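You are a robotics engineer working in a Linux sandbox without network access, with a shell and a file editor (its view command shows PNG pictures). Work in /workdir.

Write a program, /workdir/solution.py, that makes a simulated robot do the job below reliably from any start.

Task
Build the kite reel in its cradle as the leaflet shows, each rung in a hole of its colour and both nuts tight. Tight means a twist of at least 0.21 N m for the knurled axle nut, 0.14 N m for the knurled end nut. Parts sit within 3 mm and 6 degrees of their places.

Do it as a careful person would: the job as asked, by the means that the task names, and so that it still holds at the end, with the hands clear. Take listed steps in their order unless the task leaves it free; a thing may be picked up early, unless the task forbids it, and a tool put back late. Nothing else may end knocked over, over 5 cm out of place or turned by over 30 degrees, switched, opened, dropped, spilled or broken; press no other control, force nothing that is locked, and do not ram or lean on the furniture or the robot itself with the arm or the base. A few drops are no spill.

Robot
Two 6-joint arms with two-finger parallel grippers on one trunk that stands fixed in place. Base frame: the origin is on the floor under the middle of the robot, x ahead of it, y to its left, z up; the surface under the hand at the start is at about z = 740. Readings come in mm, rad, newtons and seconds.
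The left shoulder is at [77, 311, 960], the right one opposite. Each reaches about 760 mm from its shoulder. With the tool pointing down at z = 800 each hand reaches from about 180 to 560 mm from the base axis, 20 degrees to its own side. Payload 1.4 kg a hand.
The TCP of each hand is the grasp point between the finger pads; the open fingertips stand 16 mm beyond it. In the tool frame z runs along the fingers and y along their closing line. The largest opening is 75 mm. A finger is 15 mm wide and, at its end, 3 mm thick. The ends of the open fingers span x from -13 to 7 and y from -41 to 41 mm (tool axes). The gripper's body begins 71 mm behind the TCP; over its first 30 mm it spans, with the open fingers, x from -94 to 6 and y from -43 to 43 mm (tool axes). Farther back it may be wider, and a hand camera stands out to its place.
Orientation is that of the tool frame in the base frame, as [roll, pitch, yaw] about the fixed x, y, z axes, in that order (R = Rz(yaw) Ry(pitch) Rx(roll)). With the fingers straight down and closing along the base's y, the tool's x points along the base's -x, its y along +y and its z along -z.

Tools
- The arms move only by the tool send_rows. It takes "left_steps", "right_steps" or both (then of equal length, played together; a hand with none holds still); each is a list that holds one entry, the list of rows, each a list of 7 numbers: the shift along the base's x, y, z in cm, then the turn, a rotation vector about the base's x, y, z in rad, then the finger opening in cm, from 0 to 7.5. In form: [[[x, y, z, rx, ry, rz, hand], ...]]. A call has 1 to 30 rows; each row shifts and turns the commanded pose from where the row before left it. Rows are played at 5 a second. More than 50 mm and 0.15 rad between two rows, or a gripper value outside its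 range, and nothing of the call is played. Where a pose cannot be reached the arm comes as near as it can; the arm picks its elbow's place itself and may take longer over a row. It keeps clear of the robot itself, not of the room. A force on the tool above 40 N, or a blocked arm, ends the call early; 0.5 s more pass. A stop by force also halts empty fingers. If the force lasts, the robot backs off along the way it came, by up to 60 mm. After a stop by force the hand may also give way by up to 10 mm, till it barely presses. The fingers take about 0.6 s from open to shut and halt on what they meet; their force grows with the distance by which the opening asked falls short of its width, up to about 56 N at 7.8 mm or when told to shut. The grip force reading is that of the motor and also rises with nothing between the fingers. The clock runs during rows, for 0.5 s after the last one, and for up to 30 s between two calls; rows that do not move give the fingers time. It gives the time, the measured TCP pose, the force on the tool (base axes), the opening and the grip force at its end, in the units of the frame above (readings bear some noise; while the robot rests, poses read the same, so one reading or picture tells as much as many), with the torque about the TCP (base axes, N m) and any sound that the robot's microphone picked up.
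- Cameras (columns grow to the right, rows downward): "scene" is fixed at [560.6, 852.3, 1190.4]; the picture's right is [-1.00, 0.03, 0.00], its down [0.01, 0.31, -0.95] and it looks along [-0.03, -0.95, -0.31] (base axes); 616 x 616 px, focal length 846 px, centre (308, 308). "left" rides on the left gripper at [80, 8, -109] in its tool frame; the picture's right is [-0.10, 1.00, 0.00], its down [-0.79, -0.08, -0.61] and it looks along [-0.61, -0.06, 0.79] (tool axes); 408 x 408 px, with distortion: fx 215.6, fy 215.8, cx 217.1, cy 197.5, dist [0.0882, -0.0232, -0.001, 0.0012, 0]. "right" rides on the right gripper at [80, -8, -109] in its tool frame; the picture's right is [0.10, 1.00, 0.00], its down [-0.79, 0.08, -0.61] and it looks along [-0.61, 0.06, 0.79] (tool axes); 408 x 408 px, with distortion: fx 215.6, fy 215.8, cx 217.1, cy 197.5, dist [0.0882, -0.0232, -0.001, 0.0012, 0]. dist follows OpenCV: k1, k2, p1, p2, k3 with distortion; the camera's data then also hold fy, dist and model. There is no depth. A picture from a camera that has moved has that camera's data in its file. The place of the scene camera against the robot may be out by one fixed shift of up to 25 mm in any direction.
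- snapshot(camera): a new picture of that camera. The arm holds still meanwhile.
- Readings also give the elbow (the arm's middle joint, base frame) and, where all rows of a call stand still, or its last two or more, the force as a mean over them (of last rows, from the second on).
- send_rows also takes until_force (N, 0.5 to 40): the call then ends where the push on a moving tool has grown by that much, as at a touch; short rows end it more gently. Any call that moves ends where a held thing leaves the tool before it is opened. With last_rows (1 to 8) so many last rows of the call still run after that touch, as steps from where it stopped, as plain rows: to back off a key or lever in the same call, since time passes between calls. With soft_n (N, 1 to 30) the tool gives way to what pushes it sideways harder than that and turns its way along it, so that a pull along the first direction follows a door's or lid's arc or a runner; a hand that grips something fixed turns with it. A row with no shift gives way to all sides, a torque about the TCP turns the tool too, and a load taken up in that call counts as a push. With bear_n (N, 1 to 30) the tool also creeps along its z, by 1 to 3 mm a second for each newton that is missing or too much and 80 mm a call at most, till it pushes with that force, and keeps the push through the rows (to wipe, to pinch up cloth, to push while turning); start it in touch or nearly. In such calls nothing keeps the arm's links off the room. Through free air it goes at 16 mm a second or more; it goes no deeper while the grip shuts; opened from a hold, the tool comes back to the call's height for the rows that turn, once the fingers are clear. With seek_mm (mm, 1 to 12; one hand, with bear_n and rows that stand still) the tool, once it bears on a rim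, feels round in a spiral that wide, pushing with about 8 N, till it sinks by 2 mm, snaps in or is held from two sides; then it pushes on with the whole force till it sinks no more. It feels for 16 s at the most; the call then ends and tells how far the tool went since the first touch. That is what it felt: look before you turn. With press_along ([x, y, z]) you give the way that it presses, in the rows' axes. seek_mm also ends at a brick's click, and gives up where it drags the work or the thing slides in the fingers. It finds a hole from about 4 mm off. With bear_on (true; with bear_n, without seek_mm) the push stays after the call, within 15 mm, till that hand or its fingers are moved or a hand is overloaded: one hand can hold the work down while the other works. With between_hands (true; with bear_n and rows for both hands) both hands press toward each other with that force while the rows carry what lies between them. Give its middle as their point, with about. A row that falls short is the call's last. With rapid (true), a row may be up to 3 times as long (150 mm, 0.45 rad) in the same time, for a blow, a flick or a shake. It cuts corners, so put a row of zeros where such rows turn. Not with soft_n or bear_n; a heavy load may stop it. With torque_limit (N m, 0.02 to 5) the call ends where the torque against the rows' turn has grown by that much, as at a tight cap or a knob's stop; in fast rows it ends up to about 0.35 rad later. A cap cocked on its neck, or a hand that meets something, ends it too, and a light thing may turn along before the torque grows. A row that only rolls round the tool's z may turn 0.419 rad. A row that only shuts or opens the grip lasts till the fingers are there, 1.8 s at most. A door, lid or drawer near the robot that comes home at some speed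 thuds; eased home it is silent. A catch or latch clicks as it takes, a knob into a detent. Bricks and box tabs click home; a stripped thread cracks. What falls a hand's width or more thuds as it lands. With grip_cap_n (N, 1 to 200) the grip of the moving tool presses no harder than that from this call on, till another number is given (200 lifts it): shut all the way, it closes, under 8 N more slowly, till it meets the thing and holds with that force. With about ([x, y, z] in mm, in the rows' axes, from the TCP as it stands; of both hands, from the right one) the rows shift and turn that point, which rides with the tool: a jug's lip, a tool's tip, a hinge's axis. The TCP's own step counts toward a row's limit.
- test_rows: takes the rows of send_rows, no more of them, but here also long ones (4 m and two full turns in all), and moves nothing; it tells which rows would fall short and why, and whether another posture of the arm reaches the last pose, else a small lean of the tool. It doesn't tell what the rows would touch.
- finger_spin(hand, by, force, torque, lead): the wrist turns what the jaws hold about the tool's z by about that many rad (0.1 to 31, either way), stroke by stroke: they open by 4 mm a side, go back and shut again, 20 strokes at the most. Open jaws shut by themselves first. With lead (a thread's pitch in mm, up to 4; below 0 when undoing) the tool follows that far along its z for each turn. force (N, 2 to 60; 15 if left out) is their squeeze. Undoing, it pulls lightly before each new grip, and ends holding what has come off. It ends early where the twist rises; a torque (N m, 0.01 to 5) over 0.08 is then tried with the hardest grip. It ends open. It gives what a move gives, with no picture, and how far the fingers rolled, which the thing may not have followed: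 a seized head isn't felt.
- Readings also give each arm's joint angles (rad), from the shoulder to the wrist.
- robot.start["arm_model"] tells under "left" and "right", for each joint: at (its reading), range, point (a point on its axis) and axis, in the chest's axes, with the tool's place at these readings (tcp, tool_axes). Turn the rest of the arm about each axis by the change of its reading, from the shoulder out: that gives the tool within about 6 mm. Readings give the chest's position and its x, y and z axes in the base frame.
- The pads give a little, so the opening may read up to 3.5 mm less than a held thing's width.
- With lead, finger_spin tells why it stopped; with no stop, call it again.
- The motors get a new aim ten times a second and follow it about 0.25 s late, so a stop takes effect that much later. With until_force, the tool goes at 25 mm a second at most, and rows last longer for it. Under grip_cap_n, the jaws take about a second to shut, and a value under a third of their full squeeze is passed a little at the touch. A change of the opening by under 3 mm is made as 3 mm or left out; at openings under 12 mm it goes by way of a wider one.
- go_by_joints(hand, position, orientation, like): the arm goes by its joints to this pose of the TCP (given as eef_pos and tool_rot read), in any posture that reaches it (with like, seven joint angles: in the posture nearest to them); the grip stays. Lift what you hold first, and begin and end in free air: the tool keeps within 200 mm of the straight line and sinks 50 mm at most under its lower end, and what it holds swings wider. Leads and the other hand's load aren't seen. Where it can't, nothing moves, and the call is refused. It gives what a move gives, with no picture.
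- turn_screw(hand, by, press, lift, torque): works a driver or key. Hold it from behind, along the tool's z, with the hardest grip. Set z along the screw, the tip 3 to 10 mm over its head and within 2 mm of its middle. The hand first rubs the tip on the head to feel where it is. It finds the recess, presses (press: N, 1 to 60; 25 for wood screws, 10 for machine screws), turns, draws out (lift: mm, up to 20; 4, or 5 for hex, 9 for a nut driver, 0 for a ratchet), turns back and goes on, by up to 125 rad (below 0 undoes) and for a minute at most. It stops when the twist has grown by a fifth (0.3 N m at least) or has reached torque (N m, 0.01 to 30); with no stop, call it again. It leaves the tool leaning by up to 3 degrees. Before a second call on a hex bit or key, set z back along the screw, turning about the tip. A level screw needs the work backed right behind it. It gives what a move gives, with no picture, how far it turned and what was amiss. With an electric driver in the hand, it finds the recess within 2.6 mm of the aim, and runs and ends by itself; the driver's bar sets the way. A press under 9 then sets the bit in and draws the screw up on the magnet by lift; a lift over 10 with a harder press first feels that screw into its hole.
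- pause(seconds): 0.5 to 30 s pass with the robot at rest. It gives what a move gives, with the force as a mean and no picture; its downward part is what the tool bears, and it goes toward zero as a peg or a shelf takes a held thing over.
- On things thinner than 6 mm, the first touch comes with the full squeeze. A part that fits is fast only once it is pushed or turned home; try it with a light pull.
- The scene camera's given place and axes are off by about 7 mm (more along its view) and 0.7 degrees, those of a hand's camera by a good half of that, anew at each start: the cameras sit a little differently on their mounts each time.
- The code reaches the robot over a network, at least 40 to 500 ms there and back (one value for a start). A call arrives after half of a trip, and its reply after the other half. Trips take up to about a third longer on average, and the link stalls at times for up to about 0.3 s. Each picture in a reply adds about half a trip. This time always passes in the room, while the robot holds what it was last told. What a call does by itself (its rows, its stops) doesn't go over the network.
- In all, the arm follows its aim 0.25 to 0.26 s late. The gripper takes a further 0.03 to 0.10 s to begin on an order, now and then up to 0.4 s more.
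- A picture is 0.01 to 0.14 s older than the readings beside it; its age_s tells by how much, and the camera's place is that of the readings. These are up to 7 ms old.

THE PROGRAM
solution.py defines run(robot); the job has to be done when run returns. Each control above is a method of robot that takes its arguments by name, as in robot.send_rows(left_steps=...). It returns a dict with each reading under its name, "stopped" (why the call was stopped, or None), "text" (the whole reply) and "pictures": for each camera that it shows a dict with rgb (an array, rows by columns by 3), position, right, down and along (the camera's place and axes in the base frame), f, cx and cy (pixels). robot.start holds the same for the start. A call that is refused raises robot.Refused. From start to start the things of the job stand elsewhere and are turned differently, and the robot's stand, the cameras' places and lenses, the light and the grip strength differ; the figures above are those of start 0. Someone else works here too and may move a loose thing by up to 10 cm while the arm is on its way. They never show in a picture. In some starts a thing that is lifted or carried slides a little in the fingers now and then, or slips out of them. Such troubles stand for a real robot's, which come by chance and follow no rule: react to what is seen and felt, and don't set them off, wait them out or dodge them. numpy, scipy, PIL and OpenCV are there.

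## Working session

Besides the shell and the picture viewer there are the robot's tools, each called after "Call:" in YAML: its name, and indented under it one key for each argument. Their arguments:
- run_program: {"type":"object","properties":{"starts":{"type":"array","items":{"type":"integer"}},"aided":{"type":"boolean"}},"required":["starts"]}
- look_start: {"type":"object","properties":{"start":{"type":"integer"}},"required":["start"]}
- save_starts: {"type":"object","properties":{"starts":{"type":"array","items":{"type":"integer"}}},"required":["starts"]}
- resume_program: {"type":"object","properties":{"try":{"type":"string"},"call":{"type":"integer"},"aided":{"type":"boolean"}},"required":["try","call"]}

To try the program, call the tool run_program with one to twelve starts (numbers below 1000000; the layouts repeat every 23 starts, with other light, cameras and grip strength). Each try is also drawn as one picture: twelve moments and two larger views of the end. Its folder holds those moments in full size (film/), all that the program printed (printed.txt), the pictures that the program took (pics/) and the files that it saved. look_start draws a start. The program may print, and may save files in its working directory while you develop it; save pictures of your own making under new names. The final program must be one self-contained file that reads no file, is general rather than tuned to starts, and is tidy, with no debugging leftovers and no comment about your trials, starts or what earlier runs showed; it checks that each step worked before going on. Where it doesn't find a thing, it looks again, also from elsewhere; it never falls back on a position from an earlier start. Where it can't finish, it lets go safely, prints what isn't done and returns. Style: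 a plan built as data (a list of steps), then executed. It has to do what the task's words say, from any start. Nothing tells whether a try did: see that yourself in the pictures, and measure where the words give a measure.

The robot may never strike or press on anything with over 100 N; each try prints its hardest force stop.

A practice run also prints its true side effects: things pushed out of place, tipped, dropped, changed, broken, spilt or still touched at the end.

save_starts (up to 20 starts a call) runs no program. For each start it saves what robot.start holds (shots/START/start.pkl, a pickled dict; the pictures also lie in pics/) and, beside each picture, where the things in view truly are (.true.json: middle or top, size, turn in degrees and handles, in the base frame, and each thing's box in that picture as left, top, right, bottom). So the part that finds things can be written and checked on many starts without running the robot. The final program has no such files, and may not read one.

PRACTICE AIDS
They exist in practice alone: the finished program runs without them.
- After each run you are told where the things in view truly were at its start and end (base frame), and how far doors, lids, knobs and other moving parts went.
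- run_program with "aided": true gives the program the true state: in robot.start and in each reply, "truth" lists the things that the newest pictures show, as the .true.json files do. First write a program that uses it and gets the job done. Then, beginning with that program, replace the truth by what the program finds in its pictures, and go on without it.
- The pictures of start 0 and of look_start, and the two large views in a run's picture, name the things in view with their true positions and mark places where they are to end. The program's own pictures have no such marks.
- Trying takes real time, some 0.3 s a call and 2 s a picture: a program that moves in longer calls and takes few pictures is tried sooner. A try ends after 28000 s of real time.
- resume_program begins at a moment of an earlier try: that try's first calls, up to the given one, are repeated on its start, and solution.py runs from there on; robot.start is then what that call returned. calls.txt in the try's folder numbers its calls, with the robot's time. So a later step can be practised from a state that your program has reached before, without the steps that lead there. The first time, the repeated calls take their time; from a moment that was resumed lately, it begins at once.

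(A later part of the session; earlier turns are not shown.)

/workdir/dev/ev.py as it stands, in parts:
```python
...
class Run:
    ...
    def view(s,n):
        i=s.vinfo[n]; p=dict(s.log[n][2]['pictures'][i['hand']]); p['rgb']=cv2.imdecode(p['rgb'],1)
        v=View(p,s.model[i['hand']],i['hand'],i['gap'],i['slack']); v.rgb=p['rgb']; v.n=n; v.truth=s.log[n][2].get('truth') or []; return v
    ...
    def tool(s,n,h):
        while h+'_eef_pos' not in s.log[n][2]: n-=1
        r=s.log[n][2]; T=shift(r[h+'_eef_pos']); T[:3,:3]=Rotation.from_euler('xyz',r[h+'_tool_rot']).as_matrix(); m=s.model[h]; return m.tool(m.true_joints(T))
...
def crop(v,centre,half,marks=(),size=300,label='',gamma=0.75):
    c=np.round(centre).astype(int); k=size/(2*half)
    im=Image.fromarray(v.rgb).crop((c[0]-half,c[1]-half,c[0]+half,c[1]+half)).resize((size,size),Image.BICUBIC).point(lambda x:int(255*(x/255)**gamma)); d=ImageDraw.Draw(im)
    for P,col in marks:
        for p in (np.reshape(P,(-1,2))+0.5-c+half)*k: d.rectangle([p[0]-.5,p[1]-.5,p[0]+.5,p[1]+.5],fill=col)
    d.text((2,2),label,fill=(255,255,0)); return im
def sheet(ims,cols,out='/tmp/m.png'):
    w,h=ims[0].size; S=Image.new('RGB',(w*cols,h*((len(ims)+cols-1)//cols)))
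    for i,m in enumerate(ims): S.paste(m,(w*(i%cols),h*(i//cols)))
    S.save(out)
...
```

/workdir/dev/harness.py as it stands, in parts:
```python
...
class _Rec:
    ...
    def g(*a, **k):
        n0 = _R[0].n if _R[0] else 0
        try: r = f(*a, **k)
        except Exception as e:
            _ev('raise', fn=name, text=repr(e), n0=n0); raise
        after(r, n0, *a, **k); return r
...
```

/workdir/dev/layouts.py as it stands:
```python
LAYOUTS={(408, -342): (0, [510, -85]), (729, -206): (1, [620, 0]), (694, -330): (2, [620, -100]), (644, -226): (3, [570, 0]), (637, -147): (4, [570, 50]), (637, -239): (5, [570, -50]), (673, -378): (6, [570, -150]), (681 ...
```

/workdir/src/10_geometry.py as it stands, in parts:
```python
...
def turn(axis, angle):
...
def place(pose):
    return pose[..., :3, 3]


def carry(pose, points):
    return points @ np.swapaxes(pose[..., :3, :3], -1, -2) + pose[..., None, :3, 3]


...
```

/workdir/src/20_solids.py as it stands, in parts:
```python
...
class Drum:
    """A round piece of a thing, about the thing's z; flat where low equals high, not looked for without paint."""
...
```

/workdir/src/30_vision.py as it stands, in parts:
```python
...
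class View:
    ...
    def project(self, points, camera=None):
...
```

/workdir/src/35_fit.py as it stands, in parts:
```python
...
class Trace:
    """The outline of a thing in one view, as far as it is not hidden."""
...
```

View /tmp/m.png

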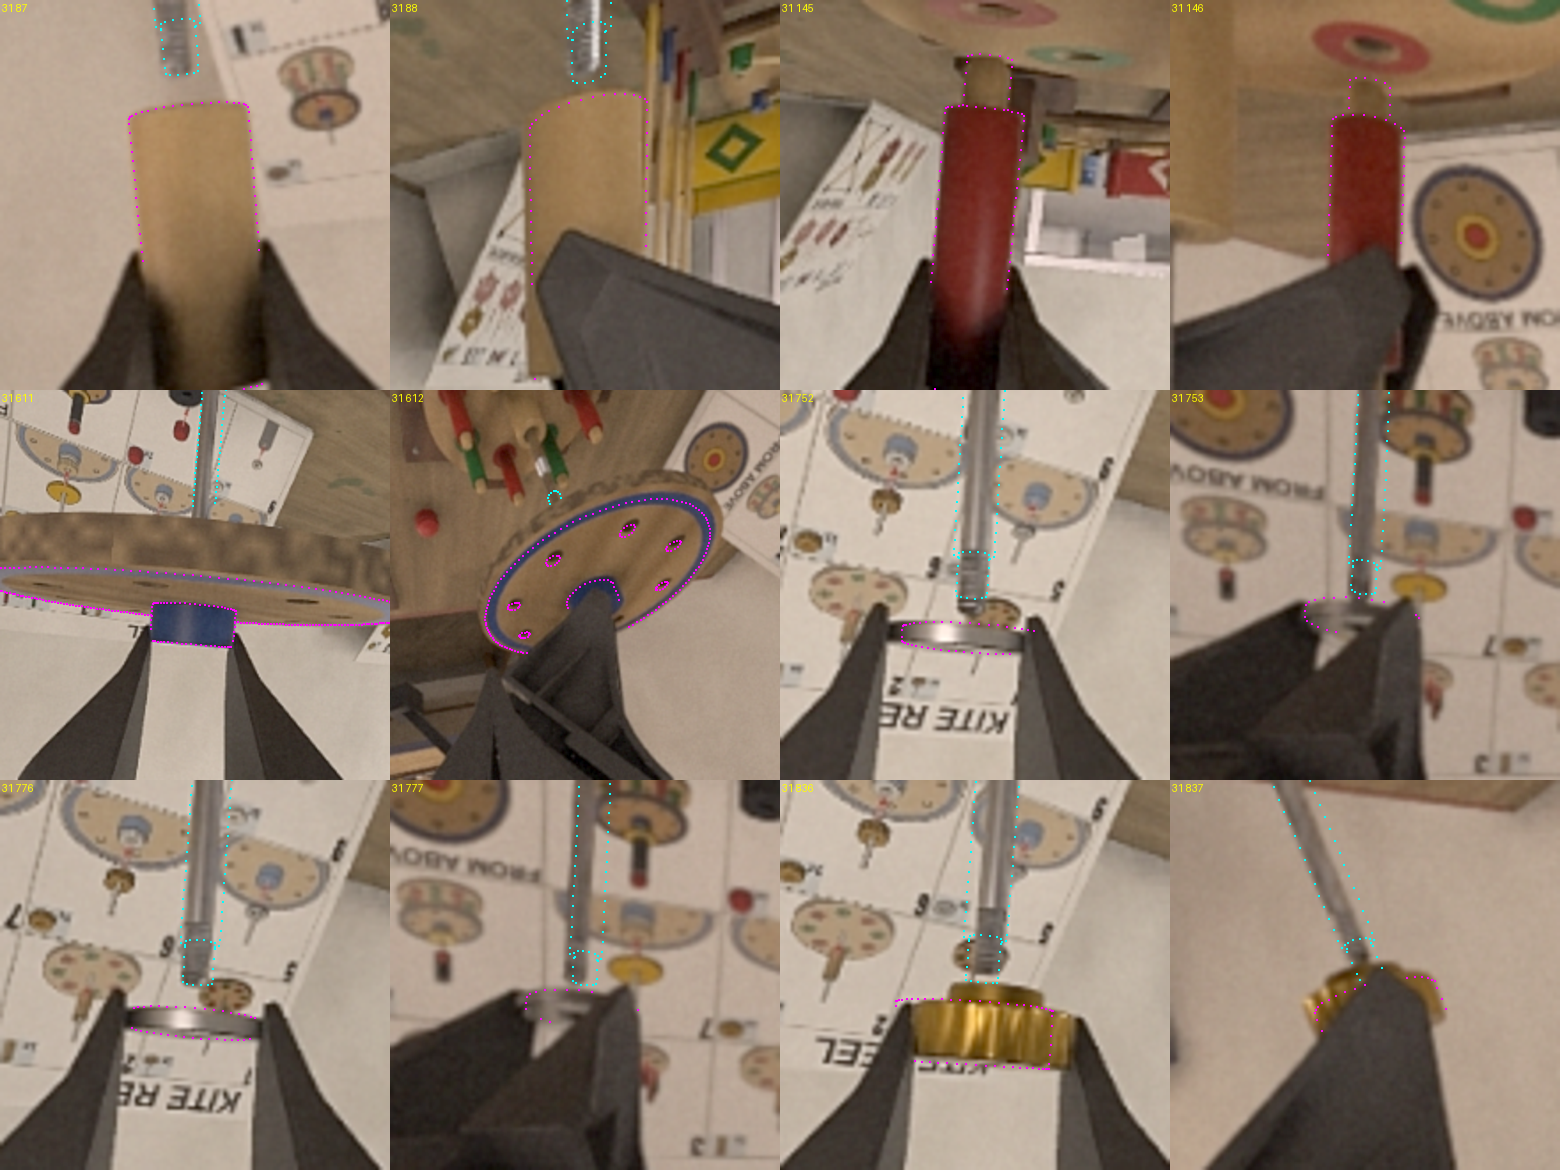

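```bash
cd /workdir && cat > /tmp/v.py <<'E'
__name__='x'; exec(open('/workdir/dev/ev.py').read())
for name in ['021_start35','021_start31']:
  r=Run(name)
  for e in [e for e in r.ev if e['what']=='lower'][:13]:
    if e['rise']>20: continue
    h=e['hand']; g=e['goal']; hd=np.arctan2(g[1,2],g[0,2]); Rm=turn(Z,-hd)[:3,:3]; s=''; az=r.tool(e['n0'],h)[2,3]-g[2,3]
    for n in range(e['n0'],e['n']):
        d=Rm@(place(r.tool(n,h))-place(g))
        if n>e['n0']: az+=10*np.sum(np.array(r.log[n][1][h+'_steps'][0])[:,2])
        s+=' %.0f:%.1f(%.1f,%.1f)'%(d[2],d[2]-az,d[0],d[1])
    print(h[0],'%.1f'%e['left'],s)
r=Run('021_start31')
t=[(n,r.log[n][2].get('clock')) for n in sorted(r.log) if r.log[n][2].get('clock') is not None]
c=dict(t)
def clk(n):
    while n not in c: n-=1
    return c[n]
print([ (e['k'],round(clk(e['n']))) for e in r.ev if e['what']=='step'], t[-1])
print([(n,r.log[n][0][:4],len(next(iter(r.log[n][1].values()))[0]) if r.log[n][0]=='send_rows' else 0,round(clk(n)-clk(n-1),1)) for n in range(295,331)])
print([(len(next(iter(r.log[n][1].values()))[0]),round(clk(n)-clk(n-1),1),r.log[n][2]['left_moment'][2],r.log[n][2]['left_finger_gap'],r.log[n][2]['left_finger_force']) for n in range(884,956)])
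E
python /tmp/v.py
```

```text
l -0.2  19:0.0(0.2,-0.3) 15:-0.6(1.1,0.4) 10:-3.1(0.8,-1.2) 9:-0.7(0.9,-0.3) 6:-1.0(0.6,-0.6) 3:-0.8(0.5,-0.4) 1:-0.4(0.9,0.3) -0:1.9(1.5,-1.0)
r 5.2  19:0.0(0.3,-0.1) 16:0.4(-0.7,-0.5) 12:-0.1(-0.3,-1.1) 10:0.1(-0.5,-0.6) 6:-0.1(-0.4,-0.3) 6:2.3(0.6,0.1) 5:4.7(1.5,0.2)
r 4.6  18:0.0(0.5,-0.1) 15:-0.1(0.1,0.9) 12:0.2(0.4,1.2) 9:0.1(0.1,0.2) 6:-0.0(0.1,0.7) 5:2.2(0.6,0.3) 5:4.6(0.7,-0.2)
r -1.0  18:0.0(-0.4,-0.3) 15:0.1(-0.7,-1.1) 12:0.0(-0.3,-1.7) 9:0.5(0.5,0.8) 7:0.8(0.2,0.3) 4:1.5(0.6,0.1) 1:1.4(0.2,0.3) -1:2.1(0.4,0.4)
l 3.6  19:0.0(0.7,-0.4) 16:0.6(0.9,-1.7) 13:0.4(-0.4,0.6) 9:-0.6(-0.7,1.6) 7:-0.0(0.6,-0.1) 5:0.6(0.7,-0.4) 4:3.3(2.1,-0.1) 4:5.7(2.1,1.1)
l 5.2  18:0.0(0.6,-1.2) 16:0.5(-0.2,0.1) 14:1.3(-0.0,0.4) 11:1.5(0.2,0.3) 8:2.1(0.2,1.0) 6:2.3(-0.2,0.5) 5:4.8(1.2,0.7)
l 5.7  17:0.0(-0.4,-0.1) 14:0.2(-0.5,-0.3) 11:0.1(0.1,-0.7) 8:-0.5(0.5,-0.4) 6:0.7(0.5,0.3) 6:3.7(1.2,0.1)
l 0.1  18:0.0(-0.5,0.1) 15:0.2(0.5,1.3) 12:0.7(-0.3,0.8) 9:0.8(-0.5,0.7) 6:0.0(-0.3,-0.8) 3:0.1(0.1,0.1) 0:0.5(0.7,-0.9)
r 3.8  14:0.0(-0.4,0.5) 10:-0.7(0.1,0.7) 8:0.6(0.5,1.2) 6:0.8(0.3,0.8) 4:2.4(0.7,1.3) 4:4.9(2.2,-0.5)
r -0.0  18:0.0(0.0,0.2) 16:1.6(-0.1,-1.8) 12:0.3(-0.9,0.5) 10:1.0(-0.7,0.8) 7:0.9(-0.3,1.5) 3:0.7(0.2,-1.1) -0:0.2(0.0,-0.9)
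l -0.0  19:0.0(-0.0,-0.4) 16:-0.6(-0.2,-0.2) 13:-0.3(-0.5,-1.2) 9:-1.2(-0.4,-1.0) 6:-1.7(-0.4,-0.6) 2:-1.8(-0.2,-0.7) -0:-1.2(0.3,-0.5)
r 7.5  14:0.0(0.3,2.9) 14:3.4(0.0,-1.3) 8:-0.1(-0.9,0.4) 7:2.8(-0.2,-1.9) 7:5.8(0.8,-0.6)
r -0.9  19:0.0(-0.8,-1.2) 13:-3.1(0.1,1.1) 14:0.9(1.8,-1.0) 8:-2.0(0.3,1.3) 7:0.4(1.3,0.0) 5:1.1(1.4,0.6) 1:0.1(0.6,0.5) -1:1.3(-0.4,-0.4)
l 4.5  17:0.0(-0.9,0.3) 16:1.9(-0.9,0.3) 13:1.6(-0.4,0.4) 10:1.9(-0.1,0.3) 6:1.0(-0.7,0.7) 5:2.7(0.2,0.4) 5:5.5(0.9,0.5)
l 5.9  17:0.0(-0.2,-0.9) 15:0.6(-0.0,-1.1) 12:0.8(0.3,-1.3) 8:0.2(0.9,-1.3) 6:0.6(-0.0,0.5) 6:3.6(0.6,-0.4)
l 4.5  19:0.0(0.3,-0.3) 15:-0.6(-0.4,-1.5) 12:-0.3(-0.3,-1.7) 10:0.2(-0.1,-0.8) 6:-0.8(-0.5,0.4) 5:1.1(0.4,0.6) 4:4.0(1.0,0.7)
l 4.7  18:0.0(-0.2,-0.7) 16:0.6(0.5,-0.9) 13:1.2(0.3,-1.0) 9:-0.4(0.5,-0.6) 7:0.7(0.6,-0.5) 5:1.8(1.5,-0.2) 5:4.5(1.7,-0.3)
l -1.0  18:0.0(-0.1,-1.0) 14:-0.6(-0.8,0.5) 11:-0.8(-0.4,1.2) 9:-0.1(0.2,0.2) 6:0.2(0.1,0.7) 5:2.1(0.8,0.6) 1:0.9(0.3,0.1) -1:2.1(0.9,0.1)
r -0.7  20:0.0(-0.1,-0.3) 18:0.9(1.0,-1.2) 13:-0.5(-0.1,-0.8) 11:0.0(-0.4,-0.4) 7:-0.9(-0.4,-1.1) 5:0.4(-0.2,-0.9) 5:2.7(0.3,-0.9) -1:0.5(0.8,-1.1)
l 5.3  17:0.0(-0.2,-1.3) 14:-0.2(-0.1,0.8) 11:0.1(0.3,1.0) 8:0.0(-0.3,0.9) 6:1.1(-0.1,0.9) 5:3.5(2.3,0.1) 5:6.4(3.2,0.4)
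l 0.1  17:0.0(1.2,-1.0) 15:0.7(0.1,0.6) 12:0.9(-0.8,0.5) 8:0.5(-0.2,0.7) 7:1.6(0.4,0.7) 4:1.8(-0.1,0.3) 0:1.4(0.2,-0.1) 0:4.1(1.1,0.3)
r 5.0  17:0.0(-0.7,-1.0) 12:-1.5(0.2,0.8) 11:0.0(-0.1,0.8) 8:-0.3(0.1,0.1) 6:0.6(1.0,1.1) 5:3.3(1.8,1.1) 5:6.0(3.7,0.8)
[(0, 117), (1, 194), (2, 267), (3, 368), (4, 423), (5, 489), (6, 553), (7, 609), (8, 661), (9, 715), (10, 858), (11, 932), (12, 1009)] (955, 1314.0)
[(295, 'send', 1, 1.8), (296, 'send', 30, 6.7), (297, 'send', 1, 0.7), (298, 'snap', 0, 0.0), (299, 'send', 4, 1.6), (300, 'send', 3, 1.4), (301, 'snap', 0, 0.0), (302, 'send', 2, 1.2), (303, 'send', 2, 1.0), (304, 'snap', 0, 0.0), (305, 'send', 1, 1.7), (306, 'send', 5, 1.6), (307, 'send', 30, 9.4), (308, 'send', 4, 1.4), (309, 'send', 5, 1.6), (310, 'send', 1, 1.5), (311, 'send', 17, 4.3), (312, 'snap', 0, 0.0), (313, 'snap', 0, 0.0), (314, 'send', 1, 1.1), (315, 'send', 2, 1.0), (316, 'snap', 0, 0.0), (317, 'snap', 0, 0.0), (318, 'send', 1, 1.2), (319, 'send', 1, 0.7), (320, 'send', 1, 0.8), (321, 'send', 1, 0.7), (322, 'send', 1, 0.8), (323, 'send', 1, 0.8), (324, 'send', 1, 0.8), (325, 'send', 1, 0.8), (326, 'send', 1, 0.9), (327, 'send', 6, 1.8), (328, 'snap', 0, 0.0), (329, 'send', 17, 4.1), (330, 'send', 18, 4.2)]
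[(1, 1.5, -0.03, 39.0, 0.1), (17, 4.0, 0.0, 39.0, 0.0), (9, 2.4, -0.01, 39.0, 0.1), (2, 1.0, 0.01, 39.0, 0.1), (25, 6.3, 0.08, 28.2, 36.0), (30, 7.6, 0.03, 28.8, 35.6), (2, 1.0, 0.05, 28.8, 35.5), (30, 7.6, 0.06, 28.8, 36.5), (2, 0.9, 0.04, 28.8, 36.5), (30, 7.4, 0.04, 28.2, 35.2), (2, 1.0, 0.03, 28.2, 35.7), (30, 7.5, 0.08, 28.8, 36.1), (2, 1.0, 0.05, 28.8, 35.9), (30, 7.7, 0.09, 28.8, 36.4), (2, 1.0, 0.01, 28.8, 36.7), (30, 8.0, 0.04, 28.2, 34.9), (2, 1.0, 0.03, 28.2, 35.9), (30, 7.5, 0.02, 28.8, 36.4), (2, 1.0, 0.03, 28.8, 36.0), (30, 7.4, 0.05, 28.8, 36.3), (2, 1.0, 0.01, 28.8, 36.3), (30, 7.3, 0.09, 28.2, 35.7), (2, 1.0, 0.01, 28.2, 35.8), (30, 8.0, 0.06, 28.8, 35.9), (2, 0.9, 0.0, 28.8, 36.3), (30, 7.4, 0.03, 28.8, 36.2), (2, 1.0, 0.02, 28.8, 36.6), (30, 7.6, 0.04, 28.2, 35.8), (2, 0.9, 0.04, 28.2, 36.1), (30, 7.4, 0.04, 28.8, 36.1), (2, 0.9, 0.01, 28.8, 36.4), (30, 7.6, 0.04, 28.8, 36.3), (2, 1.0, 0.04, 28.8, 36.4), (30, 7.6, 0.02, 28.2, 35.9), (2, 0.9, 0.05, 28.2, 35.8), (30, 7.4, 0.06, 28.8, 36.0), (2, 1.0, 0.0, 28.8, 35.6), (30, 7.5, 0.04, 28.8, 36.4), (2, 1.0, 0.04, 28.8, 36.4), (30, 7.6, 0.05, 28.2, 35.6), (2, 1.0, 0.05, 28.2, 36.1), (30, 7.5, 0.03, 28.8, 36.0), (2, 1.0, 0.03, 28.8, 36.2), (30, 7.6, 0.05, 28.8, 36.1), (2, 0.9, 0.03, 28.8, 36.1), (30, 7.4, 0.05, 28.2, 34.9), (2, 1.0, 0.04, 28.2, 35.5), (30, 7.5, 0.07, 28.8, 36.3), (2, 1.0, 0.02, 28.8, 36.4), (30, 7.6, 0.04, 28.8, 36.0), (2, 0.9, 0.03, 28.8, 35.8), (30, 7.4, 0.02, 28.5, 36.0), (2, 1.0, 0.01, 28.5, 35.9), (30, 7.7, 0.06, 28.8, 36.0), (2, 0.9, 0.04, 28.8, 35.3), (30, 7.6, 0.06, 28.8, 36.2), (2, 1.0, 0.05, 28.8, 36.0), (30, 7.5, 0.03, 28.5, 35.3), (2, 1.0, 0.01, 28.5, 34.9), (30, 7.5, 0.07, 28.8, 36.0), (2, 1.0, 0.04, 28.8, 36.4), (30, 7.5, 0.04, 28.8, 36.0), (2, 1.0, 0.06, 28.8, 35.2), (30, 7.6,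 0.18, 28.5, 34.8), (2, 0.9, 0.18, 28.2, 35.6), (30, 7.4, 0.24, 29.1, 37.0), (2, 1.0, 0.16, 29.1, 36.8), (30, 8.0, 0.32, 29.1, 38.1), (2, 0.9, 0.26, 29.1, 37.6), (30, 7.6, 0.2, 29.1, 38.0), (2, 1.0, 0.2, 29.1, 37.9), (30, 8.3, -0.03, 3.8, 52.0)]
```

```bash
cd /workdir && cat > /tmp/v.py <<'E'
__name__='x'; exec(open('/workdir/dev/ev.py').read())
ims=[]
for name in ['021_start35','021_start31']:
    r=Run(name)
    F=[e for e in r.ev if e['what']=='fit' and e['fn']=='line_up']
    for nm,i in [('hub tube',0),('axle nut',0)]:
        e=[e for e in F if e['subjects'][0]['name']==nm][i]
        for n in e['views']:
            v=r.view(n); D=[Drum(3,85,181.3,'metal'),Drum(4,0,85,'metal')]
            tr=Trace(v,D,r.disc,step_px=8); ticks=v.project(carry(r.disc,np.outer(np.arange(50,200,10),[0,0,1])))
            c=v.project(carry(r.disc,np.array([[0,0,140.]])))[0]
            ims.append(crop(v,c,100,[(v.project(carry(r.disc,tr.points)),(0,255,255)),(ticks,(255,0,0))],size=400,label='%s %d'%(name,n)))
sheet(ims,4)
r=Run('021_start35')
e=[e for e in r.ev if e['what']=='fit' and e['fn']=='sits']
S=[crop(r.view(x['views'][0]),r.view(x['views'][0]).project(place(x['subjects'][0]['pose'])),50,size=400) for x in (e[0],e[-3],e[-2],e[-1])]
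sheet(ims+S,4)
E
python /tmp/v.py
```

```text
(no output)
```

View /tmp/m.png

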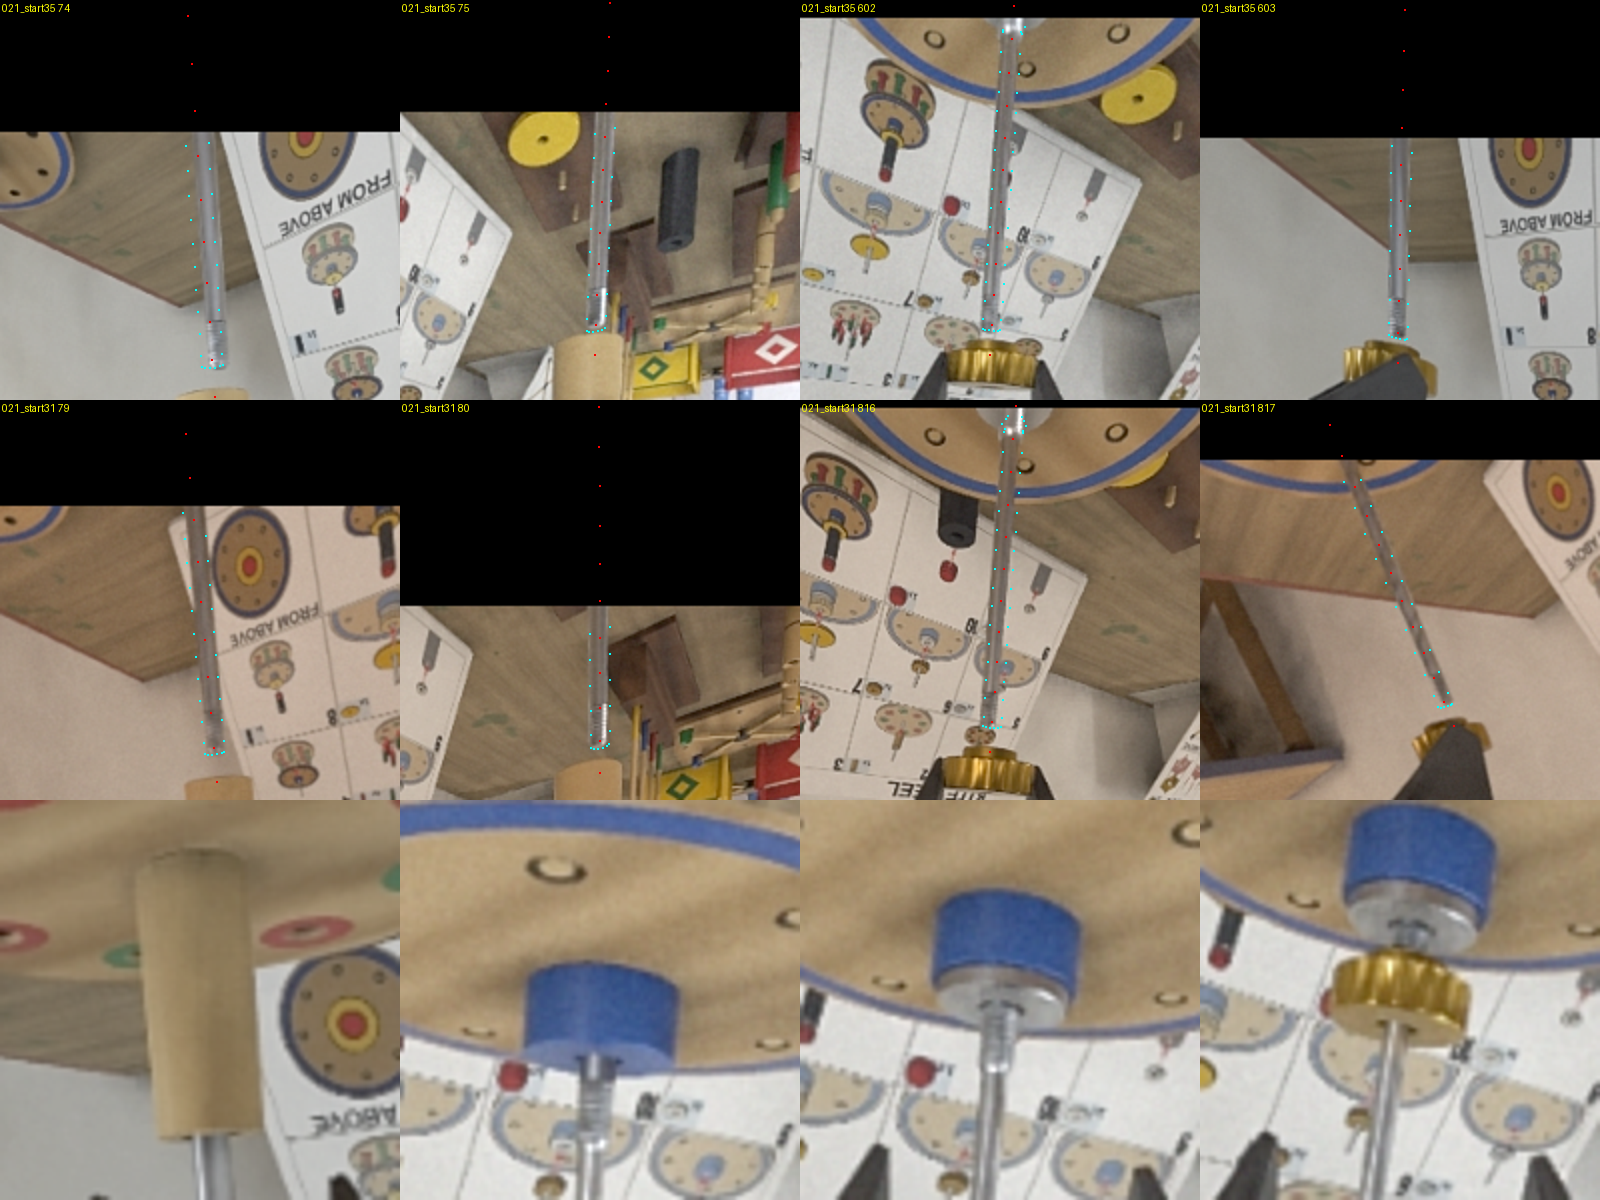

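```bash
cd /workdir; wc -l src/*.py; nproc; cat src/00_head.py src/10_geometry.py src/20_solids.py src/25_kinds.py
```

```text
   14 src/00_head.py
  151 src/10_geometry.py
  132 src/20_solids.py
   68 src/25_kinds.py
   97 src/30_vision.py
  222 src/35_fit.py
  185 src/40_find.py
  234 src/50_arm.py
  160 src/60_survey.py
  106 src/70_grips.py
  224 src/75_handling.py
   75 src/80_plan.py
   40 src/90_run.py
 1708 total
2
"""Builds the kite reel in its cradle."""
from dataclasses import dataclass, field
from itertools import islice, product

import cv2
import numpy as np
from numpy import radians as rad
from numpy.linalg import norm
from scipy.optimize import least_squares
from scipy.sparse.csgraph import dijkstra
from scipy.spatial import ConvexHull
from scipy.spatial.transform import Rotation


# ----------------------------------------------------------------------------
# Frames (4x4, may be stacked) and the arm's kinematics
# ----------------------------------------------------------------------------
X, Y, Z = 0, 1, 2
SIDE = {"left": 1.0, "right": -1.0}
UPPER_ARM, FOREARM, WRIST, ELBOW_BEND = 264.0, 252.3, 73.9, 0.24
TCP_FROM_WRIST = np.array([44.0, 0.0, 166.4])
JOINT_LOW = np.array([-2.5, -1.535, -0.205, -1.535, -1.535, -2.059])
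JOINT_HIGH = np.array([2.5, 2.059, 2.814, 1.535, 1.535, 2.059])
SWING_BACKLASH = rad(0.09)


def turn(axis, angle):
    angle = np.asarray(angle, float)
    i, j = (axis + 1) % 3, (axis + 2) % 3
    m = np.zeros(angle.shape + (4, 4))
    m[..., axis, axis] = m[..., 3, 3] = 1.0
    m[..., i, i] = m[..., j, j] = np.cos(angle)
    m[..., j, i] = np.sin(angle)
    m[..., i, j] = -m[..., j, i]
    return m


def shift(*xyz):
    """A translation, given as one vector or as x, y, z."""
    v = np.asarray(xyz[0], float) if len(xyz) == 1 else np.stack(np.broadcast_arrays(*xyz), -1)
    m = np.tile(np.eye(4), v.shape[:-1] + (1, 1))
    m[..., :3, 3] = v
    return m


def nudge(six):
    """A small change of pose: three shifts and a rotation vector."""
    m = shift(six[:3])
    m[:3, :3] = cv2.Rodrigues(np.array(six[3:], float))[0]
    return m


def inverse(pose):
    return np.linalg.inv(pose)


def place(pose):
    return pose[..., :3, 3]


def carry(pose, points):
    return points @ np.swapaxes(pose[..., :3, :3], -1, -2) + pose[..., None, :3, 3]


def rotation_between(a, b):
    return Rotation.from_matrix(b[:3, :3] @ a[:3, :3].T).as_rotvec()


def tilt_of(pose):
    return np.arccos(np.clip(pose[2, 2], -1, 1))


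def yaw_of(pose):
    return np.arctan2(pose[1, 0], pose[0, 0])


def unit(v):
    return v / np.maximum(norm(v, axis=-1, keepdims=True), 1e-9)


def circle(radius, z=0.0, count=24):
    a = np.arange(count) * 2 * np.pi / count
    return np.stack([radius * np.cos(a), radius * np.sin(a), np.full(count, float(z))], 1)


def leaning(heading, tilt, roll=0.0):
    """Fingers down, then swung by tilt toward heading, the camera underneath."""
    return turn(Z, heading) @ turn(Y, np.pi - np.asarray(tilt)) @ turn(Z, roll)


def drawn(tool, back, up):
    """The tool drawn back along its fingers and raised."""
    return shift(np.array([0, 0, up]) - back * tool[..., :3, 2]) @ tool


def links(q):
    """Frames of elbow, forearm end, wrist and tool, from the arm's base."""
    q = np.moveaxis(np.asarray(q, float), -1, 0)
    elbow = turn(Z, q[0]) @ shift(20, 0, 0) @ turn(Y, q[1]) @ shift(0, 0, UPPER_ARM)
    forearm = elbow @ turn(Y, q[2]) @ shift(0, 0, FOREARM)
    wrist = forearm @ turn(Y, q[3] + ELBOW_BEND) @ shift(0, 0, WRIST)
    return elbow, forearm, wrist, wrist @ turn(X, q[4]) @ turn(Z, q[5]) @ shift(TCP_FROM_WRIST)


def joints(tool):
    """Joint angles for tool poses given from the arm's base, and the reach to spare."""
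    w = place(tool @ shift(-TCP_FROM_WRIST))
    swing = np.arctan2(w[..., 1], w[..., 0])
    m = turn(Z, -swing) @ tool
    pitch = np.arctan2(m[..., 0, 2], m[..., 2, 2]) % (2 * np.pi)
    out = np.hypot(w[..., 0], w[..., 1]) - 20 - WRIST * np.sin(pitch)
    up = w[..., 2] - WRIST * np.cos(pitch)
    far = np.hypot(out, up)
    bend = np.arccos(np.clip((far**2 - UPPER_ARM**2 - FOREARM**2) / (2 * UPPER_ARM * FOREARM), -1, 1))
    lean = np.arctan2(out, up) - np.arctan2(FOREARM * np.sin(bend), UPPER_ARM + FOREARM * np.cos(bend))
    q = [swing, lean, bend, pitch - lean - bend - ELBOW_BEND,
         -np.arcsin(np.clip(m[..., 1, 2], -1, 1)), np.arctan2(m[..., 1, 0], m[..., 1, 1])]
    return np.stack(q, -1), UPPER_ARM + FOREARM - far


class ArmModel:
    """How the readings of one arm relate to where its tool and camera truly are."""

    # Joint zeros, base shift, camera mount and how much the joints sag.
    EXPECTED = np.r_[rad([0, -0.45, -0.3, 0.5, 0, 0]), np.zeros(9), rad(1)]
    SPREAD = np.r_[rad([1, 0.5, 0.5, 3.5, 2.5, 3.5]), [20, 10, 5], [3, 3, 6], rad([0.35] * 3), rad(0.25)]

    def __init__(self, hand):
        self.read_base = shift(60, 300 * SIDE[hand], 960)
        self.read_mount = np.eye(4)
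        self.wood = USUAL_WOOD
        self.set(self.EXPECTED)

    def set(self, errors):
        self.errors = errors
        self.base = shift(errors[6:9]) @ self.read_base
        self.mount = self.read_mount @ nudge(errors[9:15])

    def joint_error(self, q):
        _, lean, bend, nod, wag, roll = np.moveaxis(q, -1, 0)
        out, down = np.sin(lean + bend + nod + ELBOW_BEND), np.cos(lean + bend + nod + ELBOW_BEND)
        sag = [0 * lean,
               0.44 * np.sin(lean) + 0.27 * np.sin(lean + bend) + 0.09 * out * np.cos(wag),
               0.18 * np.sin(lean + bend) + 0.21 * out * np.cos(wag),
               0.23 * out * np.cos(wag) + 0.50 * down * np.cos(roll),
               0.18 * down * np.sin(wag) - 0.39 * down * np.sin(roll),
               0.57 * down * np.sin(wag) * np.cos(roll) - 0.22 * out * np.sin(roll)]
        return self.errors[:6] + self.errors[15] * np.stack(sag, -1)

    def true_joints(self, read_tool):
        q = joints(inverse(self.read_base) @ read_tool)[0]
        return q + self.joint_error(q)

    def read_tool(self, q):
        return self.read_base @ links(q - self.joint_error(q - self.errors[:6]))[3]

    def tool(self, q):
        return self.base @ links(q)[3]

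    def solve(self, tool, spare=2.0):
        """True joint angles for tool poses, and whether the arm can take them."""
        q, reach = joints(inverse(self.base) @ tool)
        read = q - self.errors[:6]
        inside = (read > JOINT_LOW + 0.05) & (read < JOINT_HIGH - 0.05)
        return q, inside.all(-1) & (reach > spare)


# ----------------------------------------------------------------------------
# Shapes of the kit and of the hands
# ----------------------------------------------------------------------------
BENCH = 740.0
DISC_TOP = BENCH + 52.7
AXLE_TOP = BENCH + 234.0
HOLE_CIRCLE = 52.0
HOLES = circle(HOLE_CIRCLE, count=8)
HOLE_COLOURS = ["red", "green"] * 4


class Solid:
    """A convex body, kept as its corners and its faces."""

    def __init__(self, corners, faces=None):
        self.corners = np.asarray(corners, float)
        self.faces = np.unique(ConvexHull(self.corners).equations.round(6), axis=0) if faces is None else faces

    def at(self, pose):
        return Solid(carry(pose, self.corners), self.faces @ inverse(pose))

    def distance(self, points):
        return (points @ self.faces[:, :3].T + self.faces[:, 3]).max(-1)

    def hides(self, points, eye, margin):
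        """Which points lie behind this body, grown by margin, as seen from eye."""
        start = self.faces[:, :3] @ eye + self.faces[:, 3] - margin
        rate = (points - eye) @ self.faces[:, :3].T
        share = -start / np.where(np.abs(rate) < 1e-9, 1e-9, rate)
        enter = np.where(rate < 0, share, 0).max(-1)
        leave = np.where(rate < 0, 1, share).min(-1)
        return enter < np.minimum(leave, 1)


@dataclass
class Drum:
    """A round piece of a thing, about the thing's z; flat where low equals high, not looked for without paint."""
    radius: float
    low: float
    high: float
    paint: str
    centre: tuple = (0.0, 0.0, 0.0)

    def __post_init__(self):
        self.middle = np.add(self.centre, [0, 0, (self.low + self.high) / 2])
        ends = [circle(self.radius, z, 12) + self.centre for z in (self.low, self.high)]
        self.solid = Solid(np.vstack(ends)) if self.high > self.low else None

    def skin(self, step=6.0):
        """Points all over the side and the ends."""
        rings = [(self.radius, z) for z in np.linspace(self.low, self.high, int((self.high - self.low) / step) + 2)]
        rings += [(r, z) for r in np.arange(self.radius - 1.5 * step, 2, -1.5 * step) for z in (self.low, self.high)]
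        return np.vstack([circle(r, z, int(6.3 * r / step) + 2) for r, z in rings]) + self.centre

    def shows_outline(self, eye, pixel):
        return self.paint and (self.solid or self.radius * unit(eye - self.middle)[2] > 1.2 * pixel)

    def outline(self, eye, step):
        """Points along the outline as seen from eye, and the outline's direction there."""
        eye = eye - self.centre
        facing = np.arctan2(eye[1], eye[0])
        half = np.arccos(min(self.radius / norm(eye[:2]), 1.0))
        points, along = [], []
        for z, side in ((self.high, 1), (self.low, -1))[:2 if self.solid else 1]:
            first, last = (half, 2 * np.pi - half) if (eye[2] - z) * side > 0 else (-half, half)
            first, last = (first, last) if self.solid else (0, 2 * np.pi)
            a = facing + spread(first, last, min(step / self.radius, 0.5))
            points.append(np.c_[self.radius * np.cos(a), self.radius * np.sin(a), 0 * a + z])
            along.append(np.c_[-np.sin(a), np.cos(a), 0 * a])
        for a in (facing - half, facing + half) if self.solid else ():
            z = spread(self.low, self.high, step)
            points.append(np.c_[0 * z + self.radius * np.cos(a), 0 * z + self.radius * np.sin(a), z])
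            along.append(np.tile([0.0, 0.0, 1.0], (len(z), 1)))
        return np.vstack(points) + self.centre, np.vstack(along)


class Wire:
    """An outline given as a chain of points round a middle."""
    solid = None

    def __init__(self, chain, middle, paint):
        self.chain, self.middle, self.paint = np.asarray(chain, float), np.asarray(middle, float), paint

    def shows_outline(self, eye, pixel):
        return True

    def outline(self, eye, step):
        pieces = [(a + np.outer(spread(0, 1, 0.5 * step / norm(b - a)), b - a), unit(b - a))
                  for a, b in zip(self.chain, self.chain[1:])]
        return np.vstack([p for p, _ in pieces]), np.vstack([0 * p + along for p, along in pieces])


def spread(first, last, step):
    count = max(1, int(round((last - first) / step)))
    return first + (np.arange(count) + 0.5) * (last - first) / count


def slab(profile, half_width, middle=0.0):
    """A solid from its (x, z) profile in the tool frame."""
    return Solid([(x, middle + y, z) for x, z in profile for y in (-half_width, half_width)])


FINGER = Solid([(x, y, z) for x, z, thick in ((7.3, 14.8, 3), (-5, 16, 3), (-13, 12, 4), (7.3, -16, 10), (7.3, -46, 21),
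                                              (7.3, -71, 25), (-92, -71, 25)) for y in (0, thick)])
PALM = slab([(6, -71), (-94, -71), (-94, -101), (6, -101)], 44)
MOTOR = slab([(-12, -101), (-76, -101), (-76, -200), (-12, -200)], 33)
CAMERA = {hand: slab([(100.5, -123), (88, -105), (70, -118), (83, -136)], 13, 8 * s) for hand, s in SIDE.items()}
CAMERA_ROD = {hand: slab([(86, -112), (86, -128), (-14, -152), (-14, -134)], 8, 6 * s) for hand, s in SIDE.items()}
CAMERA_SQUINT = rad(52.4)


def hand_solids(hand, gap):
    """The two fingers, then the rest of the hand, in the tool frame."""
    finger = FINGER.at(shift(0, gap / 2, 0))
    return [finger, finger.at(np.diag([1.0, -1, 1, 1])), PALM, MOTOR, CAMERA[hand], CAMERA_ROD[hand]]


FINGER_EDGE = np.array([(-26, 0, -14.5), (-12, 0, 6.2), (-2.8, 0, 15.4), (7.3, 0.15, 14.8), (7.3, 2.57, 14.8),
                        (7.3, 3.95, 8), (7.3, 5.9, -4), (7.3, 9.45, -18)])


def finger_edges(gap):
    """The ends of both fingers as their own camera sees them, in the tool frame."""
    return [Wire((FINGER_EDGE + [0, gap / 2, 0]) * [1, s, 1], (3, s * (gap / 2 + 1.5), -5), "dark") for s in (1, -1)]


RINGS = [Drum(11.0, 0, 0, colour, hole) for hole, colour in zip(HOLES, HOLE_COLOURS)]
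DISC = Drum(75.0, -40, 0, None)
AXLE = [Drum(4.0, 110, AXLE_TOP - DISC_TOP - 8, "metal"), Drum(3.0, AXLE_TOP - DISC_TOP - 8, AXLE_TOP - DISC_TOP, "metal")]
REEL_POINTS = np.vstack([DISC.skin(9), Drum(4.0, 0, AXLE_TOP - DISC_TOP, None).skin(5)])


@dataclass(eq=False)
class Kind:
    """A kind of part, about its middle, and the ways to grip it, the liked ones first.

    Tilts are the fingers' angle to the part's axis, bites how far they reach down from its top,
    and leads how far the axis lies ahead of the TCP."""
    name: str
    drums: list
    width: float
    height: float
    rests: tuple
    squeeze: float
    tilts: tuple
    bites: tuple
    leads: tuple
    turns: int = 72
    reversible: bool = True

    def __post_init__(self):
        self.radius = max(drum.radius for drum in self.drums)
        self.paint = self.drums[0].paint
        self.skin = np.vstack([drum.skin() for drum in self.drums if drum.solid])


def bore(radius, z, centre=(0.0, 0.0, 0.0)):
    return Drum(radius, z, z, "dark", centre)


def rung(colour):
    drums = [Drum(6.9, -24.3, 24.3, colour), Drum(3.9, 24.3, 33, "pale"), Drum(3.9, -33, -24.3, "pale")]
    return Kind(colour + " rung", drums, 13.5, 67, (8,), 25, (58, 52, 64, 70), (29,), (2, 7, 11.5))


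def washer(name, drums, height, squeeze):
    return Kind(name, drums, 2 * drums[0].radius, height, (15, 8, 0), squeeze, (52, 56, 46, 60), (8, 5.5, 3.5), (7,))


RUNGS = {colour: rung(colour) for colour in ("red", "green")}
HUB = Kind("hub tube", [Drum(10.8, -24.6, 24.6, "pale")], 21.5, 50, (0, 8), 20, (59, 63, 67, 71), (29, 21, 14), (3, 7, 11))
CHEEK = Kind("top cheek", [Drum(15.4, -2, 11.3, "blue"), Drum(75, -11.5, -2, None), Drum(70.3, -2, -2, "blue"),
                           *(bore(3.9, -2, hole) for hole in HOLES)],
             30.5, 23, (0,), 50, (56, 53, 59, 61), (9, 6.5), (6,), turns=8, reversible=False)
STEEL = washer("steel washer", [Drum(13.8, -1.3, 1.3, "steel"), bore(3.9, 1.3)], 4, 20)
NYLON = washer("nylon washer", [Drum(10.7, -1.7, 1.7, "nylon"), bore(3.1, 1.7)], 4, 16)
GUARD = washer("finger guard", [Drum(25.7, -2.3, 2.3, "yellow")], 5, 20)
SLEEVE = Kind("rubber sleeve", [Drum(13.6, -34.5, 34.5, "black")], 26.5, 70, (0, 8), 15,
              (60, 65, 70, 75), (45, 32, 21, 14), (4, 8, 12))
AXLE_NUT = Kind("axle nut", [Drum(14.6, -4.5, 6.2, "brass"), bore(4, 6.2)], 29, 14, (0, 8), 28,
                (52, 55, 46, 58), (10, 7.5, 5), (7,))
END_NUT = Kind("end nut", [Drum(13.5, -9, 7, "red")], 26.5, 19, (0, 8), 22, (52, 55, 46, 58), (15, 12, 9.5), (7,), reversible=False)
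KIT = {CHEEK: 1, GUARD: 1, SLEEVE: 1, RUNGS["red"]: 4, RUNGS["green"]: 4, AXLE_NUT: 1, END_NUT: 1, HUB: 1, NYLON: 1, STEEL: 1}


@dataclass(eq=False)
class Part:
    """One part of the kit and where it was last seen."""
    kind: Kind
    pose: np.ndarray
    views: list = field(default_factory=list)
    fitted: bool = False

    def solids(self, pose=None):
        return [drum.solid.at(self.pose if pose is None else pose) for drum in self.kind.drums if drum.solid]

    def points(self):
        return carry(self.pose, self.kind.skin)
```

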